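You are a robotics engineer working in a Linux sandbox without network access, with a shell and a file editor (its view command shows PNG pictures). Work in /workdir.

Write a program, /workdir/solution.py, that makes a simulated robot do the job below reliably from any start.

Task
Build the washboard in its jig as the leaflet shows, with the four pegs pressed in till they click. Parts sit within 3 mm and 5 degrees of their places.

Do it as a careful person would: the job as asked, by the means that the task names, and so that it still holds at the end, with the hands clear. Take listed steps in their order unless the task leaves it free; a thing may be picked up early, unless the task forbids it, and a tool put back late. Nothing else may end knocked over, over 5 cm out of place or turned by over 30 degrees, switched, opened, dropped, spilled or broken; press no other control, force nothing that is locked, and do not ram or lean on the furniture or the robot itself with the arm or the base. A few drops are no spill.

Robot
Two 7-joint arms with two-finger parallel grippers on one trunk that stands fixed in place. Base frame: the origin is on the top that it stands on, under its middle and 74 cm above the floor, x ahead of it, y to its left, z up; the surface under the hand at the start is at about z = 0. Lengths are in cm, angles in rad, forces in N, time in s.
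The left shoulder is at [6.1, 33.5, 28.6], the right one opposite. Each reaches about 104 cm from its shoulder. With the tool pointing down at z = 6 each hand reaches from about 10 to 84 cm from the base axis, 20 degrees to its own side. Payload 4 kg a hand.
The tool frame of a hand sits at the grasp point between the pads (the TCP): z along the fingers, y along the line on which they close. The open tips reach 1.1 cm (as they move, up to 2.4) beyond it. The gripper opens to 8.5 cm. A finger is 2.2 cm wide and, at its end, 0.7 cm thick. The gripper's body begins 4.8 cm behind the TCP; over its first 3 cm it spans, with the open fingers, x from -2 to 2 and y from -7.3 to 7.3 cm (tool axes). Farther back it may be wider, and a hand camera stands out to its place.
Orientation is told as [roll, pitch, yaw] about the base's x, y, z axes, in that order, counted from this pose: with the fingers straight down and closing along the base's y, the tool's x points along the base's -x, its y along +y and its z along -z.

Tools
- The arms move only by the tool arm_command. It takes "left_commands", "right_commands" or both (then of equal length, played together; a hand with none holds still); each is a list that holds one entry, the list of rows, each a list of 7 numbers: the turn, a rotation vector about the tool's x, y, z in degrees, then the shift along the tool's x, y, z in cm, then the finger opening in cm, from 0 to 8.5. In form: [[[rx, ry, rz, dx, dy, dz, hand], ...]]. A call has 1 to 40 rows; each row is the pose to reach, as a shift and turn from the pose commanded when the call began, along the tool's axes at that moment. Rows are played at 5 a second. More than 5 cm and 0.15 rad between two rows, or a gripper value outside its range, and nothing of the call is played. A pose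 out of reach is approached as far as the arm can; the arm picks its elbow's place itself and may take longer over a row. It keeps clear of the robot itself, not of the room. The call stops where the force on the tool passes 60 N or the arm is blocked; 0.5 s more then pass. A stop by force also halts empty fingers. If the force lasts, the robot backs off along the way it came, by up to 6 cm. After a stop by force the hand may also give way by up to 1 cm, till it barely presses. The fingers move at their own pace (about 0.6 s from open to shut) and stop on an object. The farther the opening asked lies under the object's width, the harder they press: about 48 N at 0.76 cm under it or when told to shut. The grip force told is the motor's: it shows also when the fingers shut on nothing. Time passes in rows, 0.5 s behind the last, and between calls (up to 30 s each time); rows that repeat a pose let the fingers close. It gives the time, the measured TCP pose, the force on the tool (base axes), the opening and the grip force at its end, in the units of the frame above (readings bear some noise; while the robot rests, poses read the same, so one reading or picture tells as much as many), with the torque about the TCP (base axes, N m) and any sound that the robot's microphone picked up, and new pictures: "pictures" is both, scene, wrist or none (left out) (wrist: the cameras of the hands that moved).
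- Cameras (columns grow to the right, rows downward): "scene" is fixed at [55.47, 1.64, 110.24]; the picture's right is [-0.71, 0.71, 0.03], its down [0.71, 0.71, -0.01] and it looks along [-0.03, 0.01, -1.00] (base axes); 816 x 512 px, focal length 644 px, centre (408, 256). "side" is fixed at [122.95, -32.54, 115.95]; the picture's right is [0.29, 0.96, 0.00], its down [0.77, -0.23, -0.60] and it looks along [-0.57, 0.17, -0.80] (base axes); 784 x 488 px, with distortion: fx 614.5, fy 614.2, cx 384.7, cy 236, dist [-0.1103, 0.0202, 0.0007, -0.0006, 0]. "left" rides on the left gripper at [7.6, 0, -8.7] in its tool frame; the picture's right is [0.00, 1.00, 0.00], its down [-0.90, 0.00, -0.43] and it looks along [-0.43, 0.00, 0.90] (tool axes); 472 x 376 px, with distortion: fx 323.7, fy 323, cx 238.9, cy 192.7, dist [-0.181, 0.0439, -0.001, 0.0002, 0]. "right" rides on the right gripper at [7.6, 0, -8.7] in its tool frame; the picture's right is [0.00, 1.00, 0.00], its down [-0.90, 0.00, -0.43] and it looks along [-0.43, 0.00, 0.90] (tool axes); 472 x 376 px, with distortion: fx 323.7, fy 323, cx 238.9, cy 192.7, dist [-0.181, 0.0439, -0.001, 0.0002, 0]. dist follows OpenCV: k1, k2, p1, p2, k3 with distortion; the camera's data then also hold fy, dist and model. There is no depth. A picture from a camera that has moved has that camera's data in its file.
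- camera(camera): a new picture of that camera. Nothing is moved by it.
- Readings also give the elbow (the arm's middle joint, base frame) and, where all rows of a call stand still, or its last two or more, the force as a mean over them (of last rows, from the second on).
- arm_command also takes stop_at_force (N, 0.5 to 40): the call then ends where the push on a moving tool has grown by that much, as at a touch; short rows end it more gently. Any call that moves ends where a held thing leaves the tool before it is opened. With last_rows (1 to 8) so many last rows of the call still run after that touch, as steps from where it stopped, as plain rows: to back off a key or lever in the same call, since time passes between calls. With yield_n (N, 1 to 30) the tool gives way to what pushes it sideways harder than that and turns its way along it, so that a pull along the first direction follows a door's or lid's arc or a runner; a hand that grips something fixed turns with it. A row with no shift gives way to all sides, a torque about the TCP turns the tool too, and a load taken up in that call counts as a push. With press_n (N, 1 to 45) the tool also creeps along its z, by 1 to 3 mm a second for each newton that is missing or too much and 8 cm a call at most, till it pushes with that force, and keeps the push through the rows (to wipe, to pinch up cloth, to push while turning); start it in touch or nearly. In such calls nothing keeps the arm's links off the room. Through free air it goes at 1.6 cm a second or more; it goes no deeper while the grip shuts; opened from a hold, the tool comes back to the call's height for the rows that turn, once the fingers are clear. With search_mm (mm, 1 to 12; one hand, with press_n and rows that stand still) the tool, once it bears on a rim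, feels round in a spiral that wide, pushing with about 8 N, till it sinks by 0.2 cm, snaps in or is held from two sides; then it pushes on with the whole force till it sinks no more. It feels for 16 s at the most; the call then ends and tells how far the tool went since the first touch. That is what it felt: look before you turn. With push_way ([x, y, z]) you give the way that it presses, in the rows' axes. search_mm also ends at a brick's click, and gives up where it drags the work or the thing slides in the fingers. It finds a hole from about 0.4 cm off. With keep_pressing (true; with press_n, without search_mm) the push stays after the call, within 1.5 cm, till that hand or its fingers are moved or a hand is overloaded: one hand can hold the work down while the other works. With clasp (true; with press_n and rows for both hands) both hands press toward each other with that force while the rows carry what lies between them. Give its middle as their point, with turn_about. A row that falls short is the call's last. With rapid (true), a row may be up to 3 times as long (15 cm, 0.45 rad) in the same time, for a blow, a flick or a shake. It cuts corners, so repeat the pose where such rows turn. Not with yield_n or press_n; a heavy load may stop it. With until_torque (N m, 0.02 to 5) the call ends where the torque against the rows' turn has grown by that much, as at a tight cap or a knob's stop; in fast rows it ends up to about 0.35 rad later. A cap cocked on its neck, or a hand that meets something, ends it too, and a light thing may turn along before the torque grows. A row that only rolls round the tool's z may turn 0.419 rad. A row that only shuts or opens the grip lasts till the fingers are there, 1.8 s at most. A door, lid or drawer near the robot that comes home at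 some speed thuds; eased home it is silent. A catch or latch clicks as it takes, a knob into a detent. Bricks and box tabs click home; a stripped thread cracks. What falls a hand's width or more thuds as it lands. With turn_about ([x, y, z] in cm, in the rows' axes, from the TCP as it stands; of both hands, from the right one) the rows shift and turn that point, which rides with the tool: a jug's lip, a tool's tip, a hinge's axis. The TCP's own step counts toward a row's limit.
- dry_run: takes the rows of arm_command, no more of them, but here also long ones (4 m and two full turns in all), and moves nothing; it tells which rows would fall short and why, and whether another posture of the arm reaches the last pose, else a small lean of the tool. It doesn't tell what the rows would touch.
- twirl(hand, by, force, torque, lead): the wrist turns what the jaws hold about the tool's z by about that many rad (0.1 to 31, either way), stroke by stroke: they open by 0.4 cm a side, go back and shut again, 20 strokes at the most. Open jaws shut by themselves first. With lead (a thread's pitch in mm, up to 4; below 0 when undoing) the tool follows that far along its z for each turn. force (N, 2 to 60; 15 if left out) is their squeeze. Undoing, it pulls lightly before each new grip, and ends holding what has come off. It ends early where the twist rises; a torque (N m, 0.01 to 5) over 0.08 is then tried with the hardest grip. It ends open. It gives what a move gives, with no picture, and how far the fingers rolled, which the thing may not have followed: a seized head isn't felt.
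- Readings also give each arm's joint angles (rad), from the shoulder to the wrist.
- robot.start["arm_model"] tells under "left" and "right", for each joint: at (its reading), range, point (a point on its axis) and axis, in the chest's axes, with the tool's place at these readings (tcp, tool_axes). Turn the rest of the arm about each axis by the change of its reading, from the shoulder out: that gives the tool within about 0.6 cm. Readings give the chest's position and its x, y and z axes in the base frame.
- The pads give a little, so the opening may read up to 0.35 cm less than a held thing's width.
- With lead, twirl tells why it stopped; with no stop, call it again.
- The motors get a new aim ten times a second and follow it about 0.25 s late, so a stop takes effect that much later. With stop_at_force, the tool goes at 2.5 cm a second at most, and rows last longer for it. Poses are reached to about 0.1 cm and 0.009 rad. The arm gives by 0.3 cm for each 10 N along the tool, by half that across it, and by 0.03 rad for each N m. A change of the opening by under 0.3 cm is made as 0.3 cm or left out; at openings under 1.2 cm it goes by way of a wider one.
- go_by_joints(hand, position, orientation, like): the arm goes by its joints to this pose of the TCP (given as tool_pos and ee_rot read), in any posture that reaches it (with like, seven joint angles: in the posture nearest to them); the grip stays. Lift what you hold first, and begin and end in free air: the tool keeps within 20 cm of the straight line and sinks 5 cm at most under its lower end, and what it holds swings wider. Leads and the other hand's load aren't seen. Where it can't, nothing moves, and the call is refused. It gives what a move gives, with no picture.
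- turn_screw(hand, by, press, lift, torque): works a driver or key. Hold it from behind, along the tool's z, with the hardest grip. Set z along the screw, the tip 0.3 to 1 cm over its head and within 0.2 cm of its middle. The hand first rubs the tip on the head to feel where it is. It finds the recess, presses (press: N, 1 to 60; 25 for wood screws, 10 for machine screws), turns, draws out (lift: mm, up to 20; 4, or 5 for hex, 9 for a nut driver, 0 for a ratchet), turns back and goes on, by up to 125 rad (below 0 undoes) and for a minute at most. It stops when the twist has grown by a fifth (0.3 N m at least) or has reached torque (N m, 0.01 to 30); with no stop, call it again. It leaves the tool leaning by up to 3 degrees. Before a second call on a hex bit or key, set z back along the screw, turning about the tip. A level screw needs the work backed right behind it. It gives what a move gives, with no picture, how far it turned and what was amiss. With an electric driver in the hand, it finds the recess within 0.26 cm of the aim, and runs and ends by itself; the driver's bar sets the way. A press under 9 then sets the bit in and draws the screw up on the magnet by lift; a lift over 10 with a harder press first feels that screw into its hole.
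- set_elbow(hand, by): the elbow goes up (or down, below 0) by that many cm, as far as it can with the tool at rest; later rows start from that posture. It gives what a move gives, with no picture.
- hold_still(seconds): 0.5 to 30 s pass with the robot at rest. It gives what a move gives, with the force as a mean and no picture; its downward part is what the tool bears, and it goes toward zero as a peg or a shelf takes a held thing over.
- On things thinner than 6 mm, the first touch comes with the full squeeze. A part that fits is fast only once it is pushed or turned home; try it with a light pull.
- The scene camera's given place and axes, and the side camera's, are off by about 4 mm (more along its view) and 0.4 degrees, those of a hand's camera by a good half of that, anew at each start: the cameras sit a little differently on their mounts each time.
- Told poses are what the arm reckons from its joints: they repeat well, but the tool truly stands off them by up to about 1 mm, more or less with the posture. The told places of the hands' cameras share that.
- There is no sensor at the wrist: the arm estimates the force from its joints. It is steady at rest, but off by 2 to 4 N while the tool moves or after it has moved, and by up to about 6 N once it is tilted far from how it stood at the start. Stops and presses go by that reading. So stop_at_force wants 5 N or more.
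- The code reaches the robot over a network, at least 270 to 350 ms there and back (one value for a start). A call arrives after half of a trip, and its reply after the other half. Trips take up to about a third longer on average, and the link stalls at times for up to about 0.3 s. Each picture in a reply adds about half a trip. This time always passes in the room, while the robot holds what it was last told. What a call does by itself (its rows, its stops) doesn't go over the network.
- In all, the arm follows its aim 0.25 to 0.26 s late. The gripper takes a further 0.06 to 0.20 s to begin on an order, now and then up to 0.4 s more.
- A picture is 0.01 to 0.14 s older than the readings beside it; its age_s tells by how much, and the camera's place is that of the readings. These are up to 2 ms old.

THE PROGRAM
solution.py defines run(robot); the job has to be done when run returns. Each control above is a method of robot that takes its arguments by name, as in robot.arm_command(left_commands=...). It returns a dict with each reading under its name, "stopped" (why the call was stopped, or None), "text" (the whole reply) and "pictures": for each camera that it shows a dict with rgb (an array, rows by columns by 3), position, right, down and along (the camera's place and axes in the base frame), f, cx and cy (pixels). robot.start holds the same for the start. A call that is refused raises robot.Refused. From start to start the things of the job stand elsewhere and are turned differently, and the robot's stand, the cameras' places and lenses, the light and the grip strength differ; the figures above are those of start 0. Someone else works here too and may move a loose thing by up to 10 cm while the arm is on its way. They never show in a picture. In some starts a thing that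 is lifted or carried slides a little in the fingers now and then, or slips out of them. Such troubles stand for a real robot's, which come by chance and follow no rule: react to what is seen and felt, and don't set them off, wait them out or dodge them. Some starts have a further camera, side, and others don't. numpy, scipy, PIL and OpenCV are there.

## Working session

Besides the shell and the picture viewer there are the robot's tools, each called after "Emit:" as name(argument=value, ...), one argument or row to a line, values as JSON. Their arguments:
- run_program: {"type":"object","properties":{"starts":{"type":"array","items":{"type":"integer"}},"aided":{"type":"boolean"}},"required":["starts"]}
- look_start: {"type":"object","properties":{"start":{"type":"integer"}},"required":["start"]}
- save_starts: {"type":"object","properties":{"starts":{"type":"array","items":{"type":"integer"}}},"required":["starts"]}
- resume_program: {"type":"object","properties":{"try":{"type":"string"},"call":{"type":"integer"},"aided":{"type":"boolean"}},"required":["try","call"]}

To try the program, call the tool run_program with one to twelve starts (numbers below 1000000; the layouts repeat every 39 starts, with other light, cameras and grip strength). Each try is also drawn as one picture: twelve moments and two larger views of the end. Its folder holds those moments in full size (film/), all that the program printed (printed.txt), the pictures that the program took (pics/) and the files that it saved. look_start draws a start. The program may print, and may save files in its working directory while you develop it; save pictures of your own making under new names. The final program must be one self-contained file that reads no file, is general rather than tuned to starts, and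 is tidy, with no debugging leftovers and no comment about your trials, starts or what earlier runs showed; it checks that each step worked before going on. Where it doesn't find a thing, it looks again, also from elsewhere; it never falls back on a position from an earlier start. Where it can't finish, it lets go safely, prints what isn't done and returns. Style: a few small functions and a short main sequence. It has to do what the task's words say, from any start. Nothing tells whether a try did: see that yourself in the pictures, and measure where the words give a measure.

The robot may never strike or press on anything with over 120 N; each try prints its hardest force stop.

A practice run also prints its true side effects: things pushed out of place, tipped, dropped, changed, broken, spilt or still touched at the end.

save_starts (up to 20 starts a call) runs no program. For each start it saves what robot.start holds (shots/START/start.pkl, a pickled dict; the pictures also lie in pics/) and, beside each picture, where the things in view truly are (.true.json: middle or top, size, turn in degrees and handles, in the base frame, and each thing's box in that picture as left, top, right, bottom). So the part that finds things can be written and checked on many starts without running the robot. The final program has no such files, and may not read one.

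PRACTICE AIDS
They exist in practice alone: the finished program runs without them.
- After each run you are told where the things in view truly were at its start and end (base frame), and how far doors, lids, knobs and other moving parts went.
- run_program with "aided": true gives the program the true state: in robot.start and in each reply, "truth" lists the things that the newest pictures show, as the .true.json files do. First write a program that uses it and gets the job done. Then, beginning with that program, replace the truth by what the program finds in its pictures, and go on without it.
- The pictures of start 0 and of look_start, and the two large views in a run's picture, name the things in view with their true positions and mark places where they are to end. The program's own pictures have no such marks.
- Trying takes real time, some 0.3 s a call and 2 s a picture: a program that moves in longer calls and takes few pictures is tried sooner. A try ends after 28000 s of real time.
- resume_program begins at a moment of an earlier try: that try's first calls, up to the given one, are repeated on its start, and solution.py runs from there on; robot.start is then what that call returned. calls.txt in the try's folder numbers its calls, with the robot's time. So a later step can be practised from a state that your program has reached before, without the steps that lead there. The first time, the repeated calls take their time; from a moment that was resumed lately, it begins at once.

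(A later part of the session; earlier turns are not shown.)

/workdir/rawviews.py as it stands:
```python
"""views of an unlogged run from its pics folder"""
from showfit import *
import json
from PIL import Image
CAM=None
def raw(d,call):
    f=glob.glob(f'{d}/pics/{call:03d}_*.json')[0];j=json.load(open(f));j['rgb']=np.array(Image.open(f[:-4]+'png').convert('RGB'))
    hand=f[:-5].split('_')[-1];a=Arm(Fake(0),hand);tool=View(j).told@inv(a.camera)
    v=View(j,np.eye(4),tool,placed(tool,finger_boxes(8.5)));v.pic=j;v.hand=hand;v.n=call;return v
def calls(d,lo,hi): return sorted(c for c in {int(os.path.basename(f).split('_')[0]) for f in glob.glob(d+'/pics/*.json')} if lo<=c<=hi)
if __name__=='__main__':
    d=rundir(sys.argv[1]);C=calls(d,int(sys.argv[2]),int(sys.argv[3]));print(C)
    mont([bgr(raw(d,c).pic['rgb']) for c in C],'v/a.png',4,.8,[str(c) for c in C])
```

View /workdir/runs/040_start201/film.png

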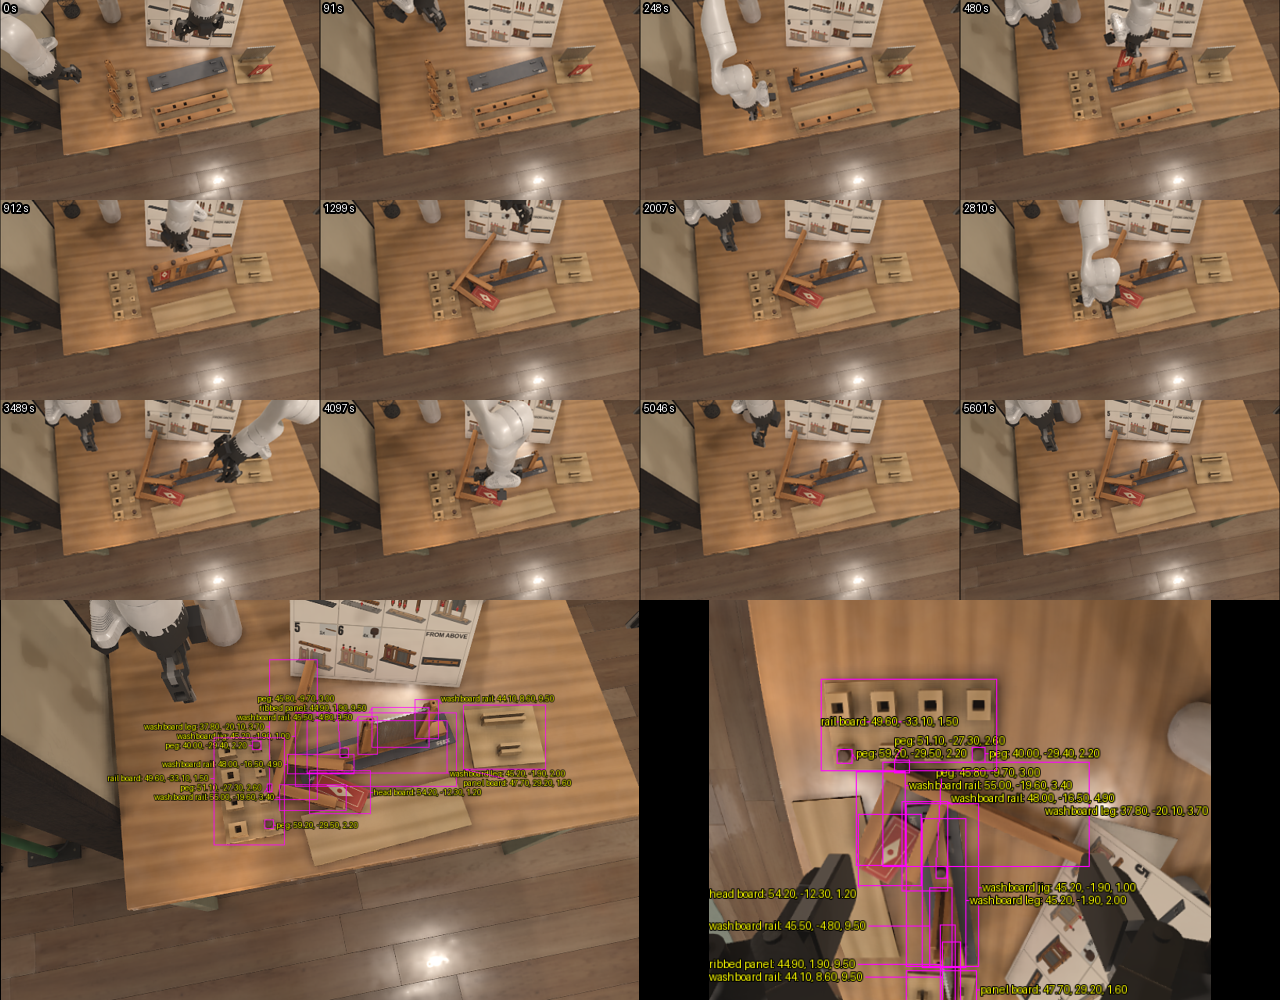

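```bash
cd /workdir && cat src/60_bench.py; head -30 runs/040_start201/calls.txt
```

```text
# ---------------------------------------------------------------- the bench

COUNTS = {"leg": 2, "rail": 4, "peg": 4}           # of all other kinds there is one
TRAYS = {"rail tray": "rail", "panel tray": "ribbed panel", "leg tray": "leg"}   # and what is on its side toward -x
LOOKOUTS = ((42, 36, 40, -1.57, 0), (66, 28, 36, np.pi, 0.45), (62, 10, 36, np.pi, 0.3), (46, 8, 38, 1.4, 0),
            (30, 20, 40, np.pi, 0))                # x, y, z, yaw and tilt of the left tool; the right one mirrors them
IN_HAND = np.array([0.4, 0.06, 0.4, 0.01, 0.05, 0.01])   # how far a load may move, along and about the tool's axes
SLIDES = {"leg": 2.0, "rail": 5.0, "peg": 0.5, **dict.fromkeys(BOARDS, 3.8)}   # how far it may slide and still be held
WALL = box((-38, 0, 50), (10, 100, 50))            # the table ends at a wall; in the frame of the rail tray
BORNE_OUT = 0.4                                    # the least support of a measurement


def bears_out(pose, support, before):
    """Whether to believe a measurement; less will do if it shows no change."""
    return support > BORNE_OUT or (support > 0.7 * BORNE_OUT and distance(pose, before) < 0.12)


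class Bench:
    """The arms and all that is known of the things on the table."""

    def __init__(self, robot):
        self.robot = robot
        self.arms = [Arm(robot, "left"), Arm(robot, "right")]
        self.bases = [box((*place[:2], 15), (5.5, 5.5, 15)) for place in (0 * UP, *(arm.shoulder for arm in self.arms))]
        self.things = []
        self.leads = {}      # by kind: places to look near
        self.refuted = []    # things that turned out not to be there
        self.hints = []      # things as they would be if they had slipped into their seat
        self.tried = []      # tool poses at which a part was looked at or gripped: next time, others are better

    def all(self, kind, built=None):
        return [thing for thing in self.things if thing.kind == kind and built in (None, thing.built)]

    def missing(self, kind):
        return COUNTS.get(kind, 1) - len(self.all(kind))

    def forget(self, thing):
        self.things.remove(thing)
        self.leads[thing.kind] = [thing.pose[:3, 3], *self.leads.get(thing.kind, [])[-1:]]

    def boxes(self, *but):
        """The boxes of all things on the table but these, which may also be given by their kind."""
        but = [*but, *(arm.load for arm in self.arms)]
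        return [one for thing in self.things if thing not in but and thing.kind not in but for one in thing.boxes()]

    def wall(self):
        return [one for tray in self.all("rail tray") for one in placed(tray.pose, [WALL])]

    def solids(self, arm, *but):
        """What the arm has to keep clear of; the other one is at rest by then, unless it holds something."""
        other, = (one for one in self.arms if one is not arm)
        upper_arm = box(other.shoulder + (2, 0, 18), (7, 5, 26))
        hand = [box(self.lookout(other, 0)[:3, 3] + 20 * UP, (8, 6, 22))]
        if other.load:
            hand = [box(ball[:3], [0.9 * ball[3]] * 3) for ball in hand_balls(other.gap)[1]]
            hand = placed(other.pose, hand + other.load_boxes())
        return [TABLE, *self.wall(), upper_arm, *hand, *self.boxes(*but)]

    def free(self, arm, poses):
        """At which of the poses the arm and its load are well clear of everything."""
        return arm.clearance(poses, max(arm.gap, arm.opening), self.solids(arm), box_points(arm.load_boxes())) > 1.2

    @staticmethod
    def lookout(arm, number, aside=0.0):
        """A pose high over the table; the first is where the arm rests."""
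        x, y, z, yaw, tilt = LOOKOUTS[number]
        side = np.sign(arm.shoulder[1])
        return level(x - 4 * aside, side * (y + 6 * aside), z, side * (yaw + 0.4 * aside)) @ DOWN @ turn(y=tilt)

    def wake(self):
        """Raise both arms and bring them to rest in the posture that all later moves start from."""
        for arm in self.arms:
            calibrate(arm, [], [])
            arm.rise_to(38)
        for arm in self.arms:
            arm.go_by_joints(self.lookout(arm, 0))

    def rest(self, arm):
        if distance(arm.aim, self.lookout(arm, 0)) > 1:
            arm.travel(self.lookout(arm, 0), self.solids(arm))

    def travel(self, arm, pose):
        """Take the arm to the pose clear of everything, with the other arm out of the way."""
        for other in self.arms:
            if other is not arm and not other.load:
                self.rest(other)
        if not arm.way_to(pose, self.solids(arm)):
            self.rest(arm)
        arm.travel(pose, self.solids(arm))

    def views_from(self, arm, poses, opening=OPEN):
        """Pictures from the poses, or from higher up where something is near; some may be out of reach."""
        views, arm.opening = [], 0 if arm.load else opening
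        for pose in poses:
            tries = np.array([arm.raised(pose, by) for by in (0, 3, 6, 10)])
            free = self.free(arm, tries)
            if free.any() and arm.way_to(tries[free][0], self.solids(arm)):
                self.travel(arm, tries[free][0])
                views.append(arm.look())
        return views

    def look_over(self, arm, pose, height):
        """Two pictures from above a tool pose, one from each side."""
        across = pose[:3, 1] * [1, 1, 0] / norm(pose[:2, 1])
        sides = [arm.raised(frame(side * across) @ pose, height) for side in (-4, 4)]
        return self.views_from(arm, sorted(sides, key=lambda side: distance(side, arm.aim)), 6.5)

    def look_closely(self, arms, point, nearest, *but, facing=None):
        """Three pictures of a point, side by side, from where a hand has the best view of it past all things but these.

        facing is the direction from which it is seen best, if that is not from above.
        """
        around, boxes, options = point + np.r_[np.eye(3), -np.eye(2, 3)], self.boxes(*but), []
        for arm in arms:
            arm.opening = 0 if arm.load else OPEN
            for way, tilt, farther in product(AROUND[::2], (0, 0.45 if facing is None else -0.4), (0, 5, 11)):
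                middle = arm.looking_at(point, way @ DOWN @ turn(y=tilt), nearest + farther)
                poses = np.array([middle @ shift(y=y) for y in (-5, 0, 5)])
                room = arm.posture(poses)[3].min()
                if room > 0 and self.free(arm, poses).all():
                    hid = np.mean([hidden(eye, around, boxes) for eye in (poses @ arm.camera)[:, :3, 3]])
                    slant = tilt / 3 if facing is None else 2 * facing @ (middle @ arm.camera)[:3, 2]
                    effort = distance(arm.aim, middle) / 200 + angle_between(arm.aim, middle) / 30
                    effort += arm.across(poses).max()
                    again = sum(distance(middle, pose) < 6 and angle_between(middle, pose) < 0.8 for pose in self.tried)
                    options.append((hid + farther / 30 + slant + effort + 0.15 * again - min(room, 0.4), arm, poses))
        if not options:
            return []
        _, arm, poses = min(options, key=lambda option: option[0])
        self.tried.append(poses[1])
        return self.views_from(arm, poses)

    def measure(self, views, thing, spread=None, pivot=None):
        """Correct the pose of a thing that has hardly moved; True if the pictures bear it out."""
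        pose, support = refit(views, thing, thing.spread if spread is None else spread, self.boxes(thing), pivot)
        if thing.kind == "peg":
            plum = [view.in_tint(*PEG_TINT) for view in views]
            support = max(support, stands_out(plum, Thing("peg", pose), self.boxes(thing)))
        seen = bears_out(pose, support, thing.pose)
        if seen:
            thing.pose = pose
        return seen

    def measure_load(self, arm, freedom=1.0):
        """Correct how the load sits in the hand, unless it is hidden; False if the picture does not bear it out."""
        view = arm.look(at_load=True)
        arm.load.pose = view.tool @ arm.hold
        shown, whole = (len(sighting(view, arm.load, arm.load.pose, boxes)[1]) for boxes in (self.boxes(), []))
        if shown < whole / 2:
            return True
        pivot = level(*apply(view.tool, (0, 0, 1.8)), heading(view.tool @ turn(z=np.pi / 2)) - np.pi / 2)
        spread = IN_HAND * freedom * [0.2 if arm.load.kind == "peg" else 1, 1, 1, 1, 1, 1]
        far = SLIDES[arm.load.kind] * spread[2] / IN_HAND[2]
        ribs = (0, -0.5, 0.5) if arm.load.kind == "ribbed panel" else (0,)
        slides = [(x, 0, -by, 0, 0, 0) for x, by in product(ribs, np.arange(0.4, far, 0.4))]
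        pose, support = refit([view], arm.load, spread, self.boxes(), pivot, slides)
        seen = bears_out(pose, support, arm.load.pose)
        if seen:
            arm.load.pose, arm.hold = pose, inv(view.tool) @ pose
        return seen


# ---------------------------------------------------------------- taking stock


def guesses(bench, views, kind, anyhow):
    """Where things of a kind may be, as confirm() takes them; anyhow, if they may have fallen."""
    def rated(pose, fallen, score, odds):
        thing = Thing(kind, pose, fallen)
        doubts = sum(not apart(thing, other) for other in bench.refuted if other.kind == kind)
        score *= all(apart(thing, other) for other in bench.all(kind))
        score *= all(beyond(pose[:3, 3], *one) > 0 for one in wall)
        return score * odds * 0.7 ** doubts * credit(thing, boxes, 1.3), thing, score

    boxes, wall = bench.boxes(), bench.wall()
    looks = [(LAID_OUT[kind], False, bench.boxes(*TRAYS))] if kind in LAID_OUT else []
    looks += [(look, True, bench.boxes("jig", *TRAYS)) for look in FALLEN.get(kind, []) if anyhow]
    found = [rated(hint.pose, True, 2.2, 1.0) for hint in bench.hints if hint.kind == kind != "peg"]
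    for look, fallen, masks in looks:
        regions = [(place, (25, 25) if fallen else (12, 12), 1.0) for place in bench.leads.get(kind, [])]
        regions += [] if kind in TRAYS else [(*WHOLE_TABLE, 0.6)]
        found += surest([rated(pose, fallen, score / look.least, odds) for middle, half, odds in regions
                         for pose, score in scan(views, look, middle, half, masks + bench.bases, 12)],
                        5 + 3 * bench.missing(kind))
    if kind == "peg" and bench.hints[0].kind == "peg":
        found += [rated(pose, True, score / PEG_ON_TOP.least, 0.8)
                  for pose, score in scan(views, PEG_ON_TOP, bench.all("jig")[0].pose[:3, 3], (18, 18), [], 6)]
    return found


def search(bench, views, kind, anyhow=False):
    """Add the things of a kind that are still missing, as far as the pictures show them, and give them."""
    count = bench.missing(kind)
    found = confirm(views, guesses(bench, views, kind, anyhow), bench.boxes(), count) if count else []
    bench.things += found
    return found


def face(thing, side, point):
    """Of the two poses of a thing that look alike from above, give it the one that has the point on this side."""
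    if apply(inv(thing.pose), point) @ side < 0:
        thing.pose = thing.pose @ turn(z=np.pi)


def search_tray(bench, views, kind):
    """Look for a tray under the parts that were laid out on it."""
    parts = [part.pose[:3, 3] for part in bench.all(TRAYS[kind], False) if not part.fallen]
    if parts:
        bench.leads.setdefault(kind, [np.median(parts, axis=0)])
    for tray in search(bench, views, kind):
        face(tray, (-1, 0, 0), bench.leads[kind][0])
        if kind == "rail tray":
            bench.leads["peg"] = [tray.pose[:3, 3]]
            bench.refuted += [Thing("peg", tray.pose @ shift(-3.2, y, 1.5)) for y in 2 * HOLDERS]    # the dark sockets


def still_stands(bench, views, part):
    """False if pictures from afar and from near show that a built part is not in its place."""
    def gone(pictures):
        return 0 < refit(pictures, part, part.spread, bench.boxes(part))[1] < 0.35

    return not (gone(views) and gone(bench.look_closely(bench.arms, part.pose[:3, 3], 34, part)))


def recheck(bench, views):
    """Follow the jig with what is built in it, and forget the parts that are not where they were."""
    for jig in bench.all("jig"):
        before = jig.pose
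        if not bench.measure(views, jig):
            bench.forget(jig)
            if not search(bench, views, "jig"):
                bench.things.append(jig)
        for thing in bench.things:
            if thing.built:
                thing.pose = bench.all("jig")[0].pose @ inv(before) @ thing.pose
    bench.things = [thing for thing in bench.things if thing.built or thing.kind != "peg"]
    for thing in bench.things[:]:
        if thing.built:
            if thing.kind in ("leg", "rail") and not still_stands(bench, views, thing):
                bench.forget(thing)
        elif not bench.measure(views, thing) and thing.kind in FALLEN:
            bench.forget(thing)


def survey(bench):
    """Look the table over, again from other places if need be, till all that is needed has been found."""
    kinds = ["leg", "jig", "head board", "leaflet", "rail", "ribbed panel"]
    kinds += ["peg"] * (len(bench.all("leg", True)) == 2)
    first = not bench.things
    for aside in (0, 1, -0.5):
        seen = {arm: bench.views_from(arm, [bench.lookout(arm, k, aside) for k in range(len(LOOKOUTS))])
                for arm in bench.arms}
        views = sum(seen.values(), [])
        recheck(bench, views)
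        for kind in kinds:
            for lead in bench.leads.get(kind, [])[:1] if bench.missing(kind) and not first else []:
                views += bench.look_closely(bench.arms, lead * [1, 1, 0] + 5 * aside * UP, 46)
            if first and kind == "ribbed panel":
                bench.leads[kind] = [board.pose[:3, 3] for board in bench.all("head board")]
            search(bench, views, kind, anyhow=not first or aside != 0)
            if first and kind in ("leg", "rail"):
                for arm in bench.arms:
                    calibrate(arm, seen[arm], [*bench.all("leg"), *bench.all("rail"), *bench.all("jig")])
        for kind in TRAYS:
            search_tray(bench, views, kind)
        for leaflet, jig in product(bench.all("leaflet"), bench.all("jig")):
            face(leaflet, (0, -1, 0), jig.pose[:3, 3])
        if not any(map(bench.missing, kinds)):
            break


1 0.9 s arm_command
2 2.4 s arm_command
3 14.3 s go_by_joints
4 15.6 s arm_command
5 19.5 s go_by_joints
6 20.7 s arm_command
7 22.3 s arm_command
8 22.6 s camera
9 25.6 s arm_command
10 28.5 s arm_command
11 28.8 s camera
12 32.0 s arm_command
13 32.3 s camera
14 35.3 s arm_command
15 37.1 s set_elbow
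16 39.7 s arm_command
17 40.8 s set_elbow
18 41.1 s camera
19 43.9 s arm_command
20 46.4 s arm_command
21 46.7 s camera
22 49.5 s arm_command
23 51.7 s arm_command
24 53.3 s arm_command
25 53.7 s camera
26 56.7 s arm_command
27 59.5 s arm_command
28 59.8 s camera
29 63.0 s arm_command
30 63.3 s camera
```

```bash
cd /workdir && cat src/40_arm.py; cat resume.sh; cat dev/log.py; cat lg.sh
```

```text
# ---------------------------------------------------------------- arms

DOWN = frame(axes=np.diag([-1.0, 1.0, -1.0]))   # the tool at roll, pitch and yaw 0
OPEN = 8.5
CARRY = 8.0                                     # loads go this high over the table, in case they slide in the fingers


def tip_reach(opening):
    """How far the finger tips reach beyond the TCP."""
    return np.interp(opening, [0, 2.5, 4.5, 6.5, 8.5], [2.4, 2.33, 2.12, 1.72, 1.1])


def finger_boxes(opening):
    """What the fingers hide from the hand's camera, in the tool's frame."""
    tip, half = tip_reach(opening), opening / 2
    return [box((0, side * y, z), size) for side in (-1, 1) for y, z, size in (
        (half + 0.35, tip - 1.9, (1.15, 0.45, 2.0)), (half + 1.0, tip - 2.3, (0.95, 0.45, 1.8)),
        (half + 1.9, tip - 5.6, (1.9, 1.9, 2.1)))]


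def hand_balls(opening):
    """Balls (x, y, z, radius) that stand for the fingers and for the rest of the hand, in the tool's frame."""
    tip, half = tip_reach(opening), opening / 2
    finger = [(x, half + y, tip - z, 0.04) for x in np.linspace(-1.1, 1.1, 5)
              for y, z in ((0, 0), (0.7, 0), (0, 0.7), (1.3, 0.7), (0, 1.5), (1.3, 1.5))]
    finger += [(x, half + 0.65, tip - z, 0.7) for x in (-0.5, 0.5) for z in (2.2, 3.2)]
    finger += [(x, y, z, 1.0) for x in (-0.8, 0.8) for y, z in (
        (half + 1.0, tip - 4.5), (half + 2.2, tip - 4.8), (3.2 + 0.7 * half, tip - 6.5), (5.4 + 0.25 * half, -6.8))]
    body = [(0, 0, -6.9, 2.1), (-4.2, 0, -10, 2.6), (8, 0, -10, 2.5), (6, -2.5, -15, 3), (6, 2.5, -15, 3)]
    body += [(0, 0, -z, 4.3 if z < 20 else 5.5) for z in (11, 15, 19, 23, 27, 31)]
    return np.r_[finger, np.multiply(finger, [1, -1, 1, 1])], np.array(body)


class Arm:
    """One arm: its readings, its reach and its plain moves."""

    def __init__(self, robot, hand):
        self.robot, self.hand, self.reply = robot, hand, robot.start
        self.aim, self.opening = self.pose, OPEN
        self.camera = inv(self.pose) @ View(robot.start["pictures"][hand]).told
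        self.mount = np.eye(4)               # the camera's true pose in its told one
        self.load, self.hold = None, None    # what is in the hand, and its pose in the tool's frame
        self.width = 0.0                     # of the load, between the fingers
        model = robot.start["arm_model"][hand]
        shoulder, elbow, wrist = np.array(model["point"])[[1, 3, 5]]
        self.shoulder = shoulder + robot.start["chest position"]
        self.lengths = norm(elbow - shoulder), norm(wrist - elbow), norm(model["tcp"] - wrist)
        self.signs, turned = [], np.eye(3)
        for axis, angle in zip(model["axis"], model["at"]):
            straight = turned.T @ axis
            self.signs.append(np.sign(straight.sum()))
            turned = turned @ turn(*straight * angle)[:3, :3]

    def reading(self, name):
        return self.reply[f"{self.hand}_{name}"]

    @property
    def pose(self):
        return frame(self.reading("tool_pos"), Rotation.from_euler("xyz", self.reading("ee_rot")).as_matrix()) @ DOWN

    @property
    def gap(self):
        return self.reading("finger_gap")

    def posture(self, poses):
        """For an array of tool poses, with the elbow up: joint angles, elbow, wrist, and room left in the joints."""
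        upper, fore, hand = self.lengths
        wrist = poses[:, :3, 3] - hand * poses[:, :3, 2]
        out = wrist - self.shoulder
        span, bearing = norm(out, axis=1), np.arctan2(out[:, 1], out[:, 0])
        bend = np.arccos(np.clip((span ** 2 - upper ** 2 - fore ** 2) / (2 * upper * fore), -1, 1))
        lean = np.arccos(out[:, 2] / span) - np.arctan2(fore * np.sin(bend), upper + fore * np.cos(bend))
        elbow = self.shoulder + Rotation.from_euler("ZY", np.c_[bearing, lean]).apply(upper * UP)
        rest = Rotation.from_euler("ZY", np.c_[bearing, lean + bend]).inv().as_matrix() @ poses[:, :3, :3]
        roll, flex = np.arctan2(rest[:, 1, 2], rest[:, 0, 2]), np.arccos(np.clip(rest[:, 2, 2], -1, 1))
        spin = np.arctan2(-rest[:, 2, 1], rest[:, 2, 0])
        room = np.min([(upper + fore - 0.9 - span) / 10, (span - 30) / 10, (norm(out[:, :2], axis=1) - 12) / 10,
                       1.9 - np.abs(roll), flex - 0.35, 1.97 - flex, 2.8 - np.abs(spin)], axis=0)
        return np.c_[bearing, lean, 0 * lean, bend, roll, flex, spin] * self.signs, elbow, wrist, room

    def across(self, poses):
        """For an array of tool poses: a cost for reaching over to the other arm's side."""
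        return np.maximum(0, -np.sign(self.shoulder[1]) * poses[:, 1, 3] - 15) / 20

    def drawn_in(self, poses):
        """The poses, with those beyond the arm's reach moved level toward the shoulder."""
        upper, fore, hand = self.lengths
        out = poses[:, :3, 3] - hand * poses[:, :3, 2] - self.shoulder
        radius = norm(out[:, :2], axis=1)
        limit = np.sqrt(np.maximum((upper + fore - 1.0) ** 2 - out[:, 2] ** 2, 1)) - 0.6 * np.maximum(out[:, 2] - 27, 0)
        poses = poses.copy()
        poses[:, :2, 3] -= out[:, :2] * np.maximum(0, 1 - limit / radius)[:, None]
        return poses

    def raised(self, pose, by):
        return self.drawn_in((shift(z=by) @ pose)[None])[0]

    def clearance(self, poses, opening, boxes, carried=np.zeros((0, 3))):
        """For an array of tool poses: how near hand, arm and carried points come to the boxes."""
        _, elbow, wrist, _ = self.posture(poses)
        links = np.stack([elbow + (end - elbow) * k for end in (wrist, self.shoulder) for k in (0.2, 0.4, 0.6, 0.8)], 1)
        free = gaps(links, 5, boxes)
        for balls in filter(len, (*hand_balls(opening), np.pad(carried, ((0, 0), (0, 1))))):
            centres = balls[:, :3] @ poses[:, :3, :3].transpose(0, 2, 1) + poses[:, None, :3, 3]
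            free = np.minimum(free, gaps(centres, balls[:, 3], boxes))
        return free

    def play(self, poses, **options):
        """Run through the poses; True if nothing stopped the arm."""
        for first in range(0, len(poses), 24):
            changes = np.array([untwist(inv(self.aim) @ pose) for pose in poses[first:first + 24]])
            openings = np.full(len(changes), min(self.opening, OPEN))
            rows = np.c_[np.degrees(changes[:, 3:]), changes[:, :3], openings].tolist()
            self.reply = self.robot.arm_command(**{f"{self.hand}_commands": [rows]}, **options)
            done = not self.reply["stopped"] and "out of reach" not in self.reply["text"]
            self.aim = poses[first:first + 24][-1] if done and "press_n" not in options else self.pose
            if self.load:
                self.load.pose = self.pose @ self.hold
                if self.gap < min(0.7, self.width / 2):
                    lost, self.load = self.load, None
                    raise Stuck(f"the {lost.kind} slipped out of the hand", lost)
            if not done:
                return False
        return True

    def arrive(self, poses):
        """Run through poses in free air, and learn from where the arm ends how its aim lies."""
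        turned = np.cumsum([angle_between(a, b) for a, b in zip([self.aim, *poses], poses)])
        for stretch in np.split(np.array([*poses, poses[-1]]), np.flatnonzero(np.diff(turned // 1.0)) + 1):
            start = self.aim
            if not self.play(stretch):
                why = self.reply["stopped"] or "out of reach"
                self.retrace([start, *stretch])
                raise Stuck(f"the {self.hand} arm was stopped on its way: {why}")
            if turned[-1] > 0.3 and abs(self.reading("joint angles")[2]) > 0.3:     # turning the hand lowers the elbow
                self.reply = self.robot.set_elbow(hand=self.hand, by=15)
        error = untwist(inv(self.aim) @ self.pose)
        self.aim = self.aim @ twist(error * (1 if norm(error[:3]) > 0.2 else 0.4))

    def retrace(self, way):
        """Go back a little along the poses by which the arm came to a stop."""
        reached = np.argmin([distance(pose, self.aim) + 30 * angle_between(pose, self.aim) for pose in way])
        back = [self.aim, *way[:max(reached, 1)][::-1][:3]]
        self.play([pose for a, b in zip(back, back[1:]) for pose in line(a, b, 2.5)])

    def go(self, pose, step=2.5):
        self.arrive(line(self.aim, pose, step))

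    def rise_to(self, height):
        self.play(line(self.aim, self.raised(self.aim, max(0, height - self.aim[2, 3])), 2.5))

    def load_boxes(self):
        return placed(self.hold, self.load.shape.boxes) if self.load else []

    def way_to(self, pose, boxes):
        return route(self, self.aim, pose, boxes, max(self.gap, self.opening), self.load_boxes())

    def travel(self, pose, boxes):
        poses = self.way_to(pose, boxes)
        if poses is None:
            raise Stuck(f"the {self.hand} arm has no free way")
        self.arrive(poses)

    def feel(self, pose, force, step=0.12):
        """Move gently to the pose; True if it met no such force."""
        return self.play(line(self.aim, pose, step), stop_at_force=force)

    def settle(self, pose, tips):
        """Hover at the pose, with the tips (points in the tool's frame) as exactly over their places as may be.

        The arm leaves out very small steps, so each correction is made by way of a larger one.
        """
        places, aim = apply(pose, tips), pose
        about = frame(places.mean(0))
        levers = np.cross(UP, places - places.mean(0))
        for tolerance in np.linspace(0.02, 0.05, 7):
            if not self.play([*line(self.aim, about @ level(0, 0, 0.5, 0.03) @ inv(about) @ aim, 2), aim, aim]):
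                raise Stuck(f"the {self.hand} arm was stopped over its place")
            miss = (places - apply(self.pose, tips)) * [1, 1, 0]
            if norm(miss, axis=1).max() < tolerance:
                return
            yaw = np.sum(levers * miss) / (np.sum(levers ** 2) + 20)
            aim = about @ level(*0.7 * miss.mean(0), 0.7 * yaw) @ inv(about) @ aim

    def set_opening(self, opening):
        self.opening = opening
        self.play([self.aim] * 3)

    def go_by_joints(self, pose):
        angles = Rotation.from_matrix((pose @ DOWN)[:3, :3]).as_euler("xyz")
        self.reply = self.robot.go_by_joints(hand=self.hand, position=pose[:3, 3].tolist(), orientation=angles.tolist(),
                                             like=self.posture(pose[None])[0][0].tolist())
        self.aim = self.pose
        self.go(pose)

    def look(self, at_load=False):
        picture = self.robot.camera(camera=self.hand)["pictures"][self.hand]
        tool = View(picture).told @ inv(self.camera)
        in_front = [*finger_boxes(self.gap), *([] if at_load else self.load_boxes())]
        return View(picture, self.mount, tool, placed(tool, in_front))

    def looking_at(self, point, axes, away):
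        """The tool pose with these axes that has the point in the middle of the picture, so far away."""
        camera = frame(axes=axes[:3, :3]) @ self.camera
        return frame(point - away * camera[:3, 2] - camera[:3, 3], axes[:3, :3])


def lean_and_yaw(pose):
    lean = swing(-UP, pose[:3, 2])
    return lean, heading(turn(*-lean) @ pose @ DOWN)


def arch(start, end, height, winding):
    """Poses that rise to a height, cross over while they turn the given way round, and come down."""
    (lean, yaw), (end_lean, end_yaw) = lean_and_yaw(start), lean_and_yaw(end)
    spin = wrap(end_yaw - yaw) + 2 * np.pi * winding
    top, end_top = shift(z=height - start[2, 3]) @ start, shift(z=height - end[2, 3]) @ end
    count = int(max(distance(top, end_top) / 2.5, (abs(spin) + norm(end_lean - lean)) / 0.13)) + 1
    across = [frame(top[:3, 3] + k * (end_top - top)[:3, 3]) @ turn(*lean + k * (end_lean - lean))
              @ turn(z=yaw + k * spin) @ DOWN for k in np.linspace(0, 1, count + 1)[1:]]
    return np.array([*line(start, top, 2.5), *across, *line(end_top, end, 2.5)])


def route(arm, start, end, boxes, opening, load=(), margins=(1.5, 0.5, 0.2)):
    """A free way from one tool pose to another, as low as may be; None if there is none.

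    load is the boxes of what the hand carries, in the tool's frame.
    """
    carried = box_points(load)
    lowest = max(start[2, 3], end[2, 3])
    if len(carried) and norm((end - start)[:2, 3]) > 9:
        lowest = max(lowest, start[2, 3] + CARRY - apply(start, carried)[:, 2].min())
    heights = [*np.arange(lowest, max(lowest, 42) + 1, 3), *np.arange(lowest - 5, 22, -5)]
    spin = wrap(lean_and_yaw(end)[1] - lean_and_yaw(start)[1])
    for margin, height, winding in product(margins, heights, (0, -np.sign(spin))):
        poses = arm.drawn_in(arch(start, end, height, winding))
        poses[-1] = end
        if arm.posture(poses)[3].min() < min(0, arm.posture(start[None])[3][0]) - 0.1:
            continue
        from_ends = np.minimum(*(norm(poses[:, :3, 3] - pose[:3, 3], axis=1) for pose in (start, end)))
        if np.all(arm.clearance(poses, opening, boxes, carried) > np.minimum(margin, 0.25 * from_ends - 0.3)):
            return [pose for a, b in zip([start, *poses], poses) for pose in line(a, b, 4.5, 0.14)]
    return None


#!/bin/bash
# ./resume.sh "RUN_startS:CALL ..." [extra dev files]: builds solution.py that restores the checkpoint whose time matches, and calls RESUME(bench)
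cd /workdir; L="$1"; shift
python3 - $L <<'PY'
import sys,base64,zlib
bs=[base64.b64encode(zlib.compress(open('/workdir/runs/%s/ck%03d.pkl'%(a.split(':')[0],int(a.split(':')[1])),'rb').read())).decode() for a in sys.argv[1:]]
open('/workdir/dev/_resume.py','w').write(f'''
def RESUME(bench): finish(bench)
def run(robot):
    import base64,zlib
    sts=[_pk.loads(zlib.decompress(base64.b64decode(b))) for b in {bs!r}]
    def off(st): return sum(norm(np.subtract(robot.start[a['hand']+'_tool_pos'],a['reply'][a['hand']+'_tool_pos'])) for a in st['arms'] if a['hand']+'_tool_pos' in robot.start)+0.001*abs(robot.start.get('time',0)-max(a['reply']['time'] for a in st['arms']))
    bench=restore(robot,min(sts,key=off))
    try: RESUME(bench)
    except Stuck as e: print('STUCK',e)
    except Exception as e:
        print('  '+_tb.format_exc());print('CRASH',repr(e)[:150])
''')
PY
./build.sh dev/log.py dev/_resume.py "$@"

# ======== DEV HOOKS
import pickle as _pk, os as _os
_print=print;_LOG=open('log.txt','w')
def print(*a,**k):
    _print(*a,file=_LOG,flush=True)
    if not str(a[0]).startswith((' ','==','##')): _print(*a)
np.set_printoptions(precision=2,suppress=True,linewidth=200)
_N=[0]; _B=[None]
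def _s(T):
    u=untwist(T); return '[%.2f %.2f %.2f | %.1f %.1f %.1f]'%(*u[:3],*np.degrees(u[3:]))
def _t(T):
    l,y=lean_and_yaw(T); return '[%.2f %.2f %.2f | lean %.1f %.1f yaw %.1f]'%(*T[:3,3],*np.degrees(l[:2]),np.degrees(y))
_play=Arm.play
def _logplay(self,poses,**o):
    try: ok=_play(self,poses,**o)
    except Stuck as e: ok=e
    r=self.reply;h=self.hand
    ex=[l for l in r['text'].split('\n') if not l.startswith(('left_','right_','time','chest','left joints allow','right joints allow','stops so'))]
    e=untwist(inv(poses[-1])@self.pose)
    print('  t%.0f %s n%d %s err[%.2f %.2f %.2f|%.1f %.1f %.1f] F%s T%s gap %.2f/%.0f q3=%.1f q7=%.1f'%(r['time'],h[0],len(poses),_t(self.pose),*e[:3],*np.degrees(e[3:]),r[h+'_contact_force'],r[h+'_ft_torque'],self.gap,r[h+'_grasp_force'],r[h+'_joint angles'][2],r[h+'_joint angles'][6]),o or '',' | '.join(ex)[:400])
    if isinstance(ok,Stuck): raise ok
    return ok
Arm.play=_logplay
_look=Arm.look
def _loglook(self,*a,**k):
    v=_look(self,*a,**k);_N[0]+=1;v.n=_N[0];v.saved=1
    _pk.dump(dict(pic=v.pic,mount=inv(v.told)@v.pose,tool=v.tool,fingers=v.fingers,hand=self.hand),open('view%03d.pkl'%v.n,'wb'))
    return v
Arm.look=_loglook
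_vinit=View.__init__
def _loginit(self,picture,*a,**k):
    _vinit(self,picture,*a,**k);self.pic=picture
View.__init__=_loginit
_F=[0]
_FITS=[];_QUIET=[0];_INH=[0]
_ml=Bench.measure_load
def _logml(self,*a,**k):
    _INH[0]=1
    try: return _ml(self,*a,**k)
    finally: _INH[0]=0
Bench.measure_load=_logml

class _Counted:
    def __init__(s,robot,n=0): s._r=robot;s.n=n;s.start=robot.start;s.Refused=robot.Refused
    def __getattr__(s,k):
        f=getattr(s._r,k)
        def g(*a,**kw):
            s.n+=1;r=f(*a,**kw)
            if k in('set_elbow','go_by_joints'): h=kw['hand'];print('  t%.0f'%r['time'],k,h,'q3=%.2f'%r[h+'_joint angles'][2],r[h+'_tool_pos'],r[h+'_elbow'],r['stopped'],' | '.join(l for l in r['text'].split('\n') if not l.startswith(('left_','right_','time','chest')))[:200])
            return r
        return g
def checkpoint(bench):
    r=bench.robot
    def strip(o): return {k:v for k,v in vars(o).items() if k not in('robot','arms','shape')}
    things=[(t.kind,strip(t)) for t in bench.things]
    st=dict(things=things,arms=[{**strip(a),'reply':{k:v for k,v in a.reply.items() if k not in('pictures','truth')},'load':bench.things.index(a.load) if a.load else None} for a in bench.arms],n=r.n,bench=dict(tried=bench.tried,leads=bench.leads,refuted=[(t.kind,t.pose) for t in bench.refuted],hints=[(t.kind,t.pose) for t in bench.hints]))
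    _pk.dump(st,open('ck%03d.pkl'%r.n,'wb'));print('== checkpoint',r.n,[t.kind for t in bench.things if t.built][-1:])
def restore(robot,st):
    b=Bench.__new__(Bench);b.robot=_Counted(robot,st['n']);b.things=[];b.arms=[];b.leads={};b.refuted=[];b.hints=[];b.tried=[];vars(b).update(st.get('bench',{}))
    for k in('refuted','hints'): setattr(b,k,[Thing(*x) for x in getattr(b,k)])
    for k,d in st['things']:
        t=Thing(k,d['pose']);vars(t).update(d);b.things.append(t)
    for d in st['arms']:
        a=Arm.__new__(Arm);a.width=0;vars(a).update(d);a.robot=b.robot;a.load=None if d['load'] is None else b.things[d['load']];b.arms.append(a)
    b.bases=[box((*place[:2],15),(5.5,5.5,15)) for place in (0*UP,*(arm.shoulder for arm in b.arms))]
    return b

_Bi=Bench.__init__
def _binit(self,robot): _Bi(self,_Counted(robot))
Bench.__init__=_binit
def _ck(name):
    f=globals()[name]
    def g(bench,*a,**k):
        checkpoint(bench);print('####',name,*[x.kind for x in a if hasattr(x,'kind')][:1]);return f(bench,*a,**k)
    globals()[name]=g
for _n in ('put_in','start_peg','press','survey'): _ck(_n)
def _quiet(name):
    f=globals()[name]
    def g(*a,**k):
        _QUIET[0]+=1
        try: return f(*a,**k)
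        finally: _QUIET[0]-=1
    globals()[name]=g
_fit=fit
def fit(views,thing,*a,**k):
    r=_fit(views,thing,*a,**k)
    if not _QUIET[0]: _note(views,thing,*r,a[1],None,a[0],'PLAIN')
    return r
_quiet('confirm');_quiet('refit');_quiet('best_fit');_quiet('peg_at')
def _note(views,thing,pose,sup,boxes,pivot,spread,tag=''):
    if _QUIET[0]: return
    pv=thing.pose if pivot is None else pivot;_F[0]+=1
    print('    fit#%d %s%s %s views %s sup %.2f -> %s delta %s'%(_F[0],thing.kind,' INHAND' if _INH[0] else '',tag,[getattr(v,'n',0) for v in views],sup,_s(pose),_s(inv(pv)@pose@inv(thing.pose)@pv)))
    _FITS.append(dict(views=[getattr(v,'n',0) for v in views],kind=thing.kind,prior=thing.pose,pose=pose,sup=sup,spread=spread,boxes=list(boxes),pivot=pivot,fallen=thing.fallen))
    with open('fits.pkl','ab') as f: _pk.dump(_FITS[-1],f)
_refit=refit;_best=best_fit;_peg_at=peg_at;_confirm=confirm
def refit(views,thing,spread,boxes,pivot=None,starts=()):
    r=_refit(views,thing,spread,boxes,pivot,starts);_note(views,thing,*r,boxes,pivot,spread);return r
def best_fit(views,thing,boxes):
    r=_best(views,thing,boxes);_note(views,thing,*r,boxes,None,None,'BEST');return r
def peg_at(views,head,boxes):
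    r=_peg_at(views,head,boxes);_note(views,Thing('peg',frame(head)),*r,boxes,None,None,'AT %s axis %s'%(head,r[0][:3,2]));return r
def confirm(views,guesses,known,count):
    r=_confirm(views,guesses,known,count)
    for t in r: print('  FOUND',t.kind,'fallen'*t.fallen,_s(t.pose),'axis',t.pose[:3,2],'score/odds',[(round(float(s),2),round(float(o),2)) for o,g,s in guesses if g is t])
    if len(r)<count and guesses: print('  NOTFOUND',guesses[0][1].kind,count-len(r),'views',[getattr(v,'n',0) for v in views])
    return r
_survey=survey
def survey(bench):
    _survey(bench)
    for a in bench.arms: print('  mount',untwist(a.mount)*[1,1,1,1e3,1e3,1e3])
_settle=Arm.settle
def _logsettle(self,pose,tips):
    _settle(self,pose,tips);print('    settled miss',(apply(self.pose,tips)-apply(pose,tips))[[0,-1]].ravel(),'feet',apply(self.pose,tips)[[0,-1]].ravel())
Arm.settle=_logsettle
def _hs(seat,arm): return (apply(arm.pose@arm.hold,seat.feet)-apply(seat.where(),seat.feet))[:,2]
_lower=lower;_ease=ease_home
def lower(bench,arm,seat,height,*a):
    r=_lower(bench,arm,seat,height,*a);print('    LOWER',seat.kind,'to %.2f'%height,r,'heights',_hs(seat,arm));return r
def ease_home(bench,arm,seat):
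    r=_ease(bench,arm,seat);print('    EASE',seat.kind,r,'heights',_hs(seat,arm));return r
_pick=pick
def pick(bench,c):
    print('    PICK',c.part.kind,c.arm.hand,'slant %.0f w%.1f'%(np.degrees(np.arccos(np.clip(-c.grasp[2,2],-1,1))),c.openings[1]),_s(c.pose),_t(c.pose@c.grasp));return _pick(bench,c)
_set_down=set_down
def set_down(bench,arm,pose):
    print('    SETDOWN',arm.load.kind,_s(pose));return _set_down(bench,arm,pose)
_drag=drag
def drag(bench,part):
    p=part.pose;checkpoint(bench);r=_drag(bench,part);print('    DRAG',part.kind,r,_s(p),'by',(part.pose-p)[:3,3]);return r
_rwu=right_way_up
def right_way_up(bench,rail):
    r=_rwu(bench,rail);print('    WAYUP axis',r[:3,2]);return r
import traceback as _tb
_run=run
def run(robot):
    try: _run(robot)
    except Exception as e:
        print('  '+_tb.format_exc());print('CRASH',repr(e)[:150])
#!/bin/bash
# lg.sh RUN_startS 'sedrange' [width]: log without set_elbow lines and plain free moves (MOVES=1 keeps them)
sed -n "$2" /workdir/runs/$1/log.txt | grep -v set_elbow | if [ -n "$MOVES" ]; then cat; else grep -vE "^  t[0-9]+ [lr] .*q7=[-0-9.]* *$"; fi | sed 's/err\[[^]]*\]//; s/q3=.*q7=[-0-9.]*//; s/stopped in row \([0-9]*\) ([a-z]* hand): the force on the tool changed.*/TOUCH \1/; s/views \[[^]]*\]//; s/ T\[[^]]*\]//; s/.stop_at_force.: /sf/; s/, .push_way.*}//; s/  */ /g' | cut -c1-${3:-170}
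```

```bash
cd /workdir && awk '$2>800 && $2<1130' runs/040_start201/calls.txt | awk '{printf "%s:%s%s ", $1,$2,($4=="arm_command"?"":"/"substr($4,1,3))}'; echo; ls runs/040_start201/pics | grep json | sed 's/.json//' | awk -F_ '$1>430 && $1<620' | tr '\n' ' '; cat runs/040_start201/printed.txt | head
```

```text
457:800.8 458:802.2 459:803.6 460:807.1 461:807.4/cam 462:809.6 463:811.3 464:813.3 465:814.8 466:816.2 467:817.6 468:820.3 469:823.1 470:824.6 471:829.1 472:830.6/set 473:831.0/cam 474:833.2 475:833.5/cam 476:835.8 477:836.1/cam 478:848.9 479:851.2 480:851.5/cam 481:854.1 482:855.9 483:856.3/cam 484:858.9 485:859.2/cam 486:863.2 487:865.7 488:866.8/set 489:867.1/cam 490:869.6 491:869.9/cam 492:870.4/cam 493:872.4 494:872.8/cam 495:874.4 496:875.8 497:877.2 498:878.6 499:882.0 500:882.4/cam 501:884.8 502:886.4 503:888.3 504:889.7 505:891.1 506:892.6 507:894.0 508:895.4 509:898.7 510:901.5 511:904.4 512:907.2 513:908.6 514:910.5 515:912.1 516:915.3 517:917.8 518:920.2 519:922.6 520:924.3 521:924.6/cam 522:927.6 523:930.4 524:930.8/cam 525:934.0 526:934.3/cam 527:937.3 528:938.4/set 529:941.1 530:942.6/set 531:942.9/cam 532:945.7 533:948.1 534:948.5/cam 535:951.4 536:953.7 537:955.9 538:956.2/cam 539:959.2 540:962.1 541:962.4/cam 542:965.6 543:966.0/cam 544:969.0 545:971.6 546:972.7/set 547:973.0/cam 548:975.9 549:978.3 550:978.6/cam 551:983.0 552:985.6 553:985.9/cam 554:988.1 555:988.5/cam 556:990.5 557:990.8/cam 558:998.8 559:999.1/cam 560:1001.1 561:1001.4/cam 562:1003.5 563:1003.8/cam 564:1037.0 565:1039.4 566:1040.5/set 567:1040.8/cam 568:1042.9 569:1043.2/cam 570:1045.4 571:1045.8/cam 572:1080.5 573:1080.9/cam 574:1082.9 575:1083.2/cam 576:1085.2 577:1085.6/cam 578:1099.9 579:1103.7 580:1105.9 581:1108.8 582:1113.3 583:1114.7/set 584:1115.1/cam 585:1117.7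 586:1119.5 587:1119.8/cam 588:1122.7 589:1123.0/cam 590:1125.9 591:1127.8 592:1128.1/cam 
431_right 435_right 437_right 440_left 443_left 445_left 449_left 453_left 457_right 461_right 463_right 466_right 469_right 474_right 476_right 478_right 480_right 482_right 484_right 491_right 494_right 496_right 499_right 501_right 502_right 504_right 510_right 523_right 525_right 527_right 530_right 533_right 535_right 540_right 542_right 543_right 545_right 551_right 573_left 576_left 578_left 583_left 586_left 590_right 594_right 596_right 600_right 603_right 606_right 608_right 610_right 612_right 614_right 616_right the peg does not go home
what is to bear the peg is not where it was
the rail is not where it was
the right arm has no free way
the rail is not where it was
there is no rail that a hand can take to its place
there is no rail that a hand can take to its place
there is no rail that a hand can take to its place
there is no rail that a hand can take to its place
there is no rail that a hand can take to its place
```

```bash
cd /workdir && cat runs/040_start201/pics/491_right.json | head -c 900; echo; OMP_NUM_THREADS=1 python rawviews.py 040/201 455 545
```

```text
{"position": [53.22, -26.01, 16.34], "right": [0.4582, -0.8889, 0.0019], "down": [-0.8022, -0.4126, 0.4315], "along": [-0.3828, -0.1991, -0.9021], "f": 323.7, "cx": 238.9, "cy": 192.7, "fy": 323.0, "dist": [-0.181, 0.0439, -0.001, 0.0002, 0], "model": "radial", "age_s": 0.096}
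[457, 461, 463, 466, 469, 474, 476, 478, 480, 482, 484, 491, 494, 496, 499, 501, 502, 504, 510, 523, 525, 527, 530, 533, 535, 540, 542, 543, 545]
```

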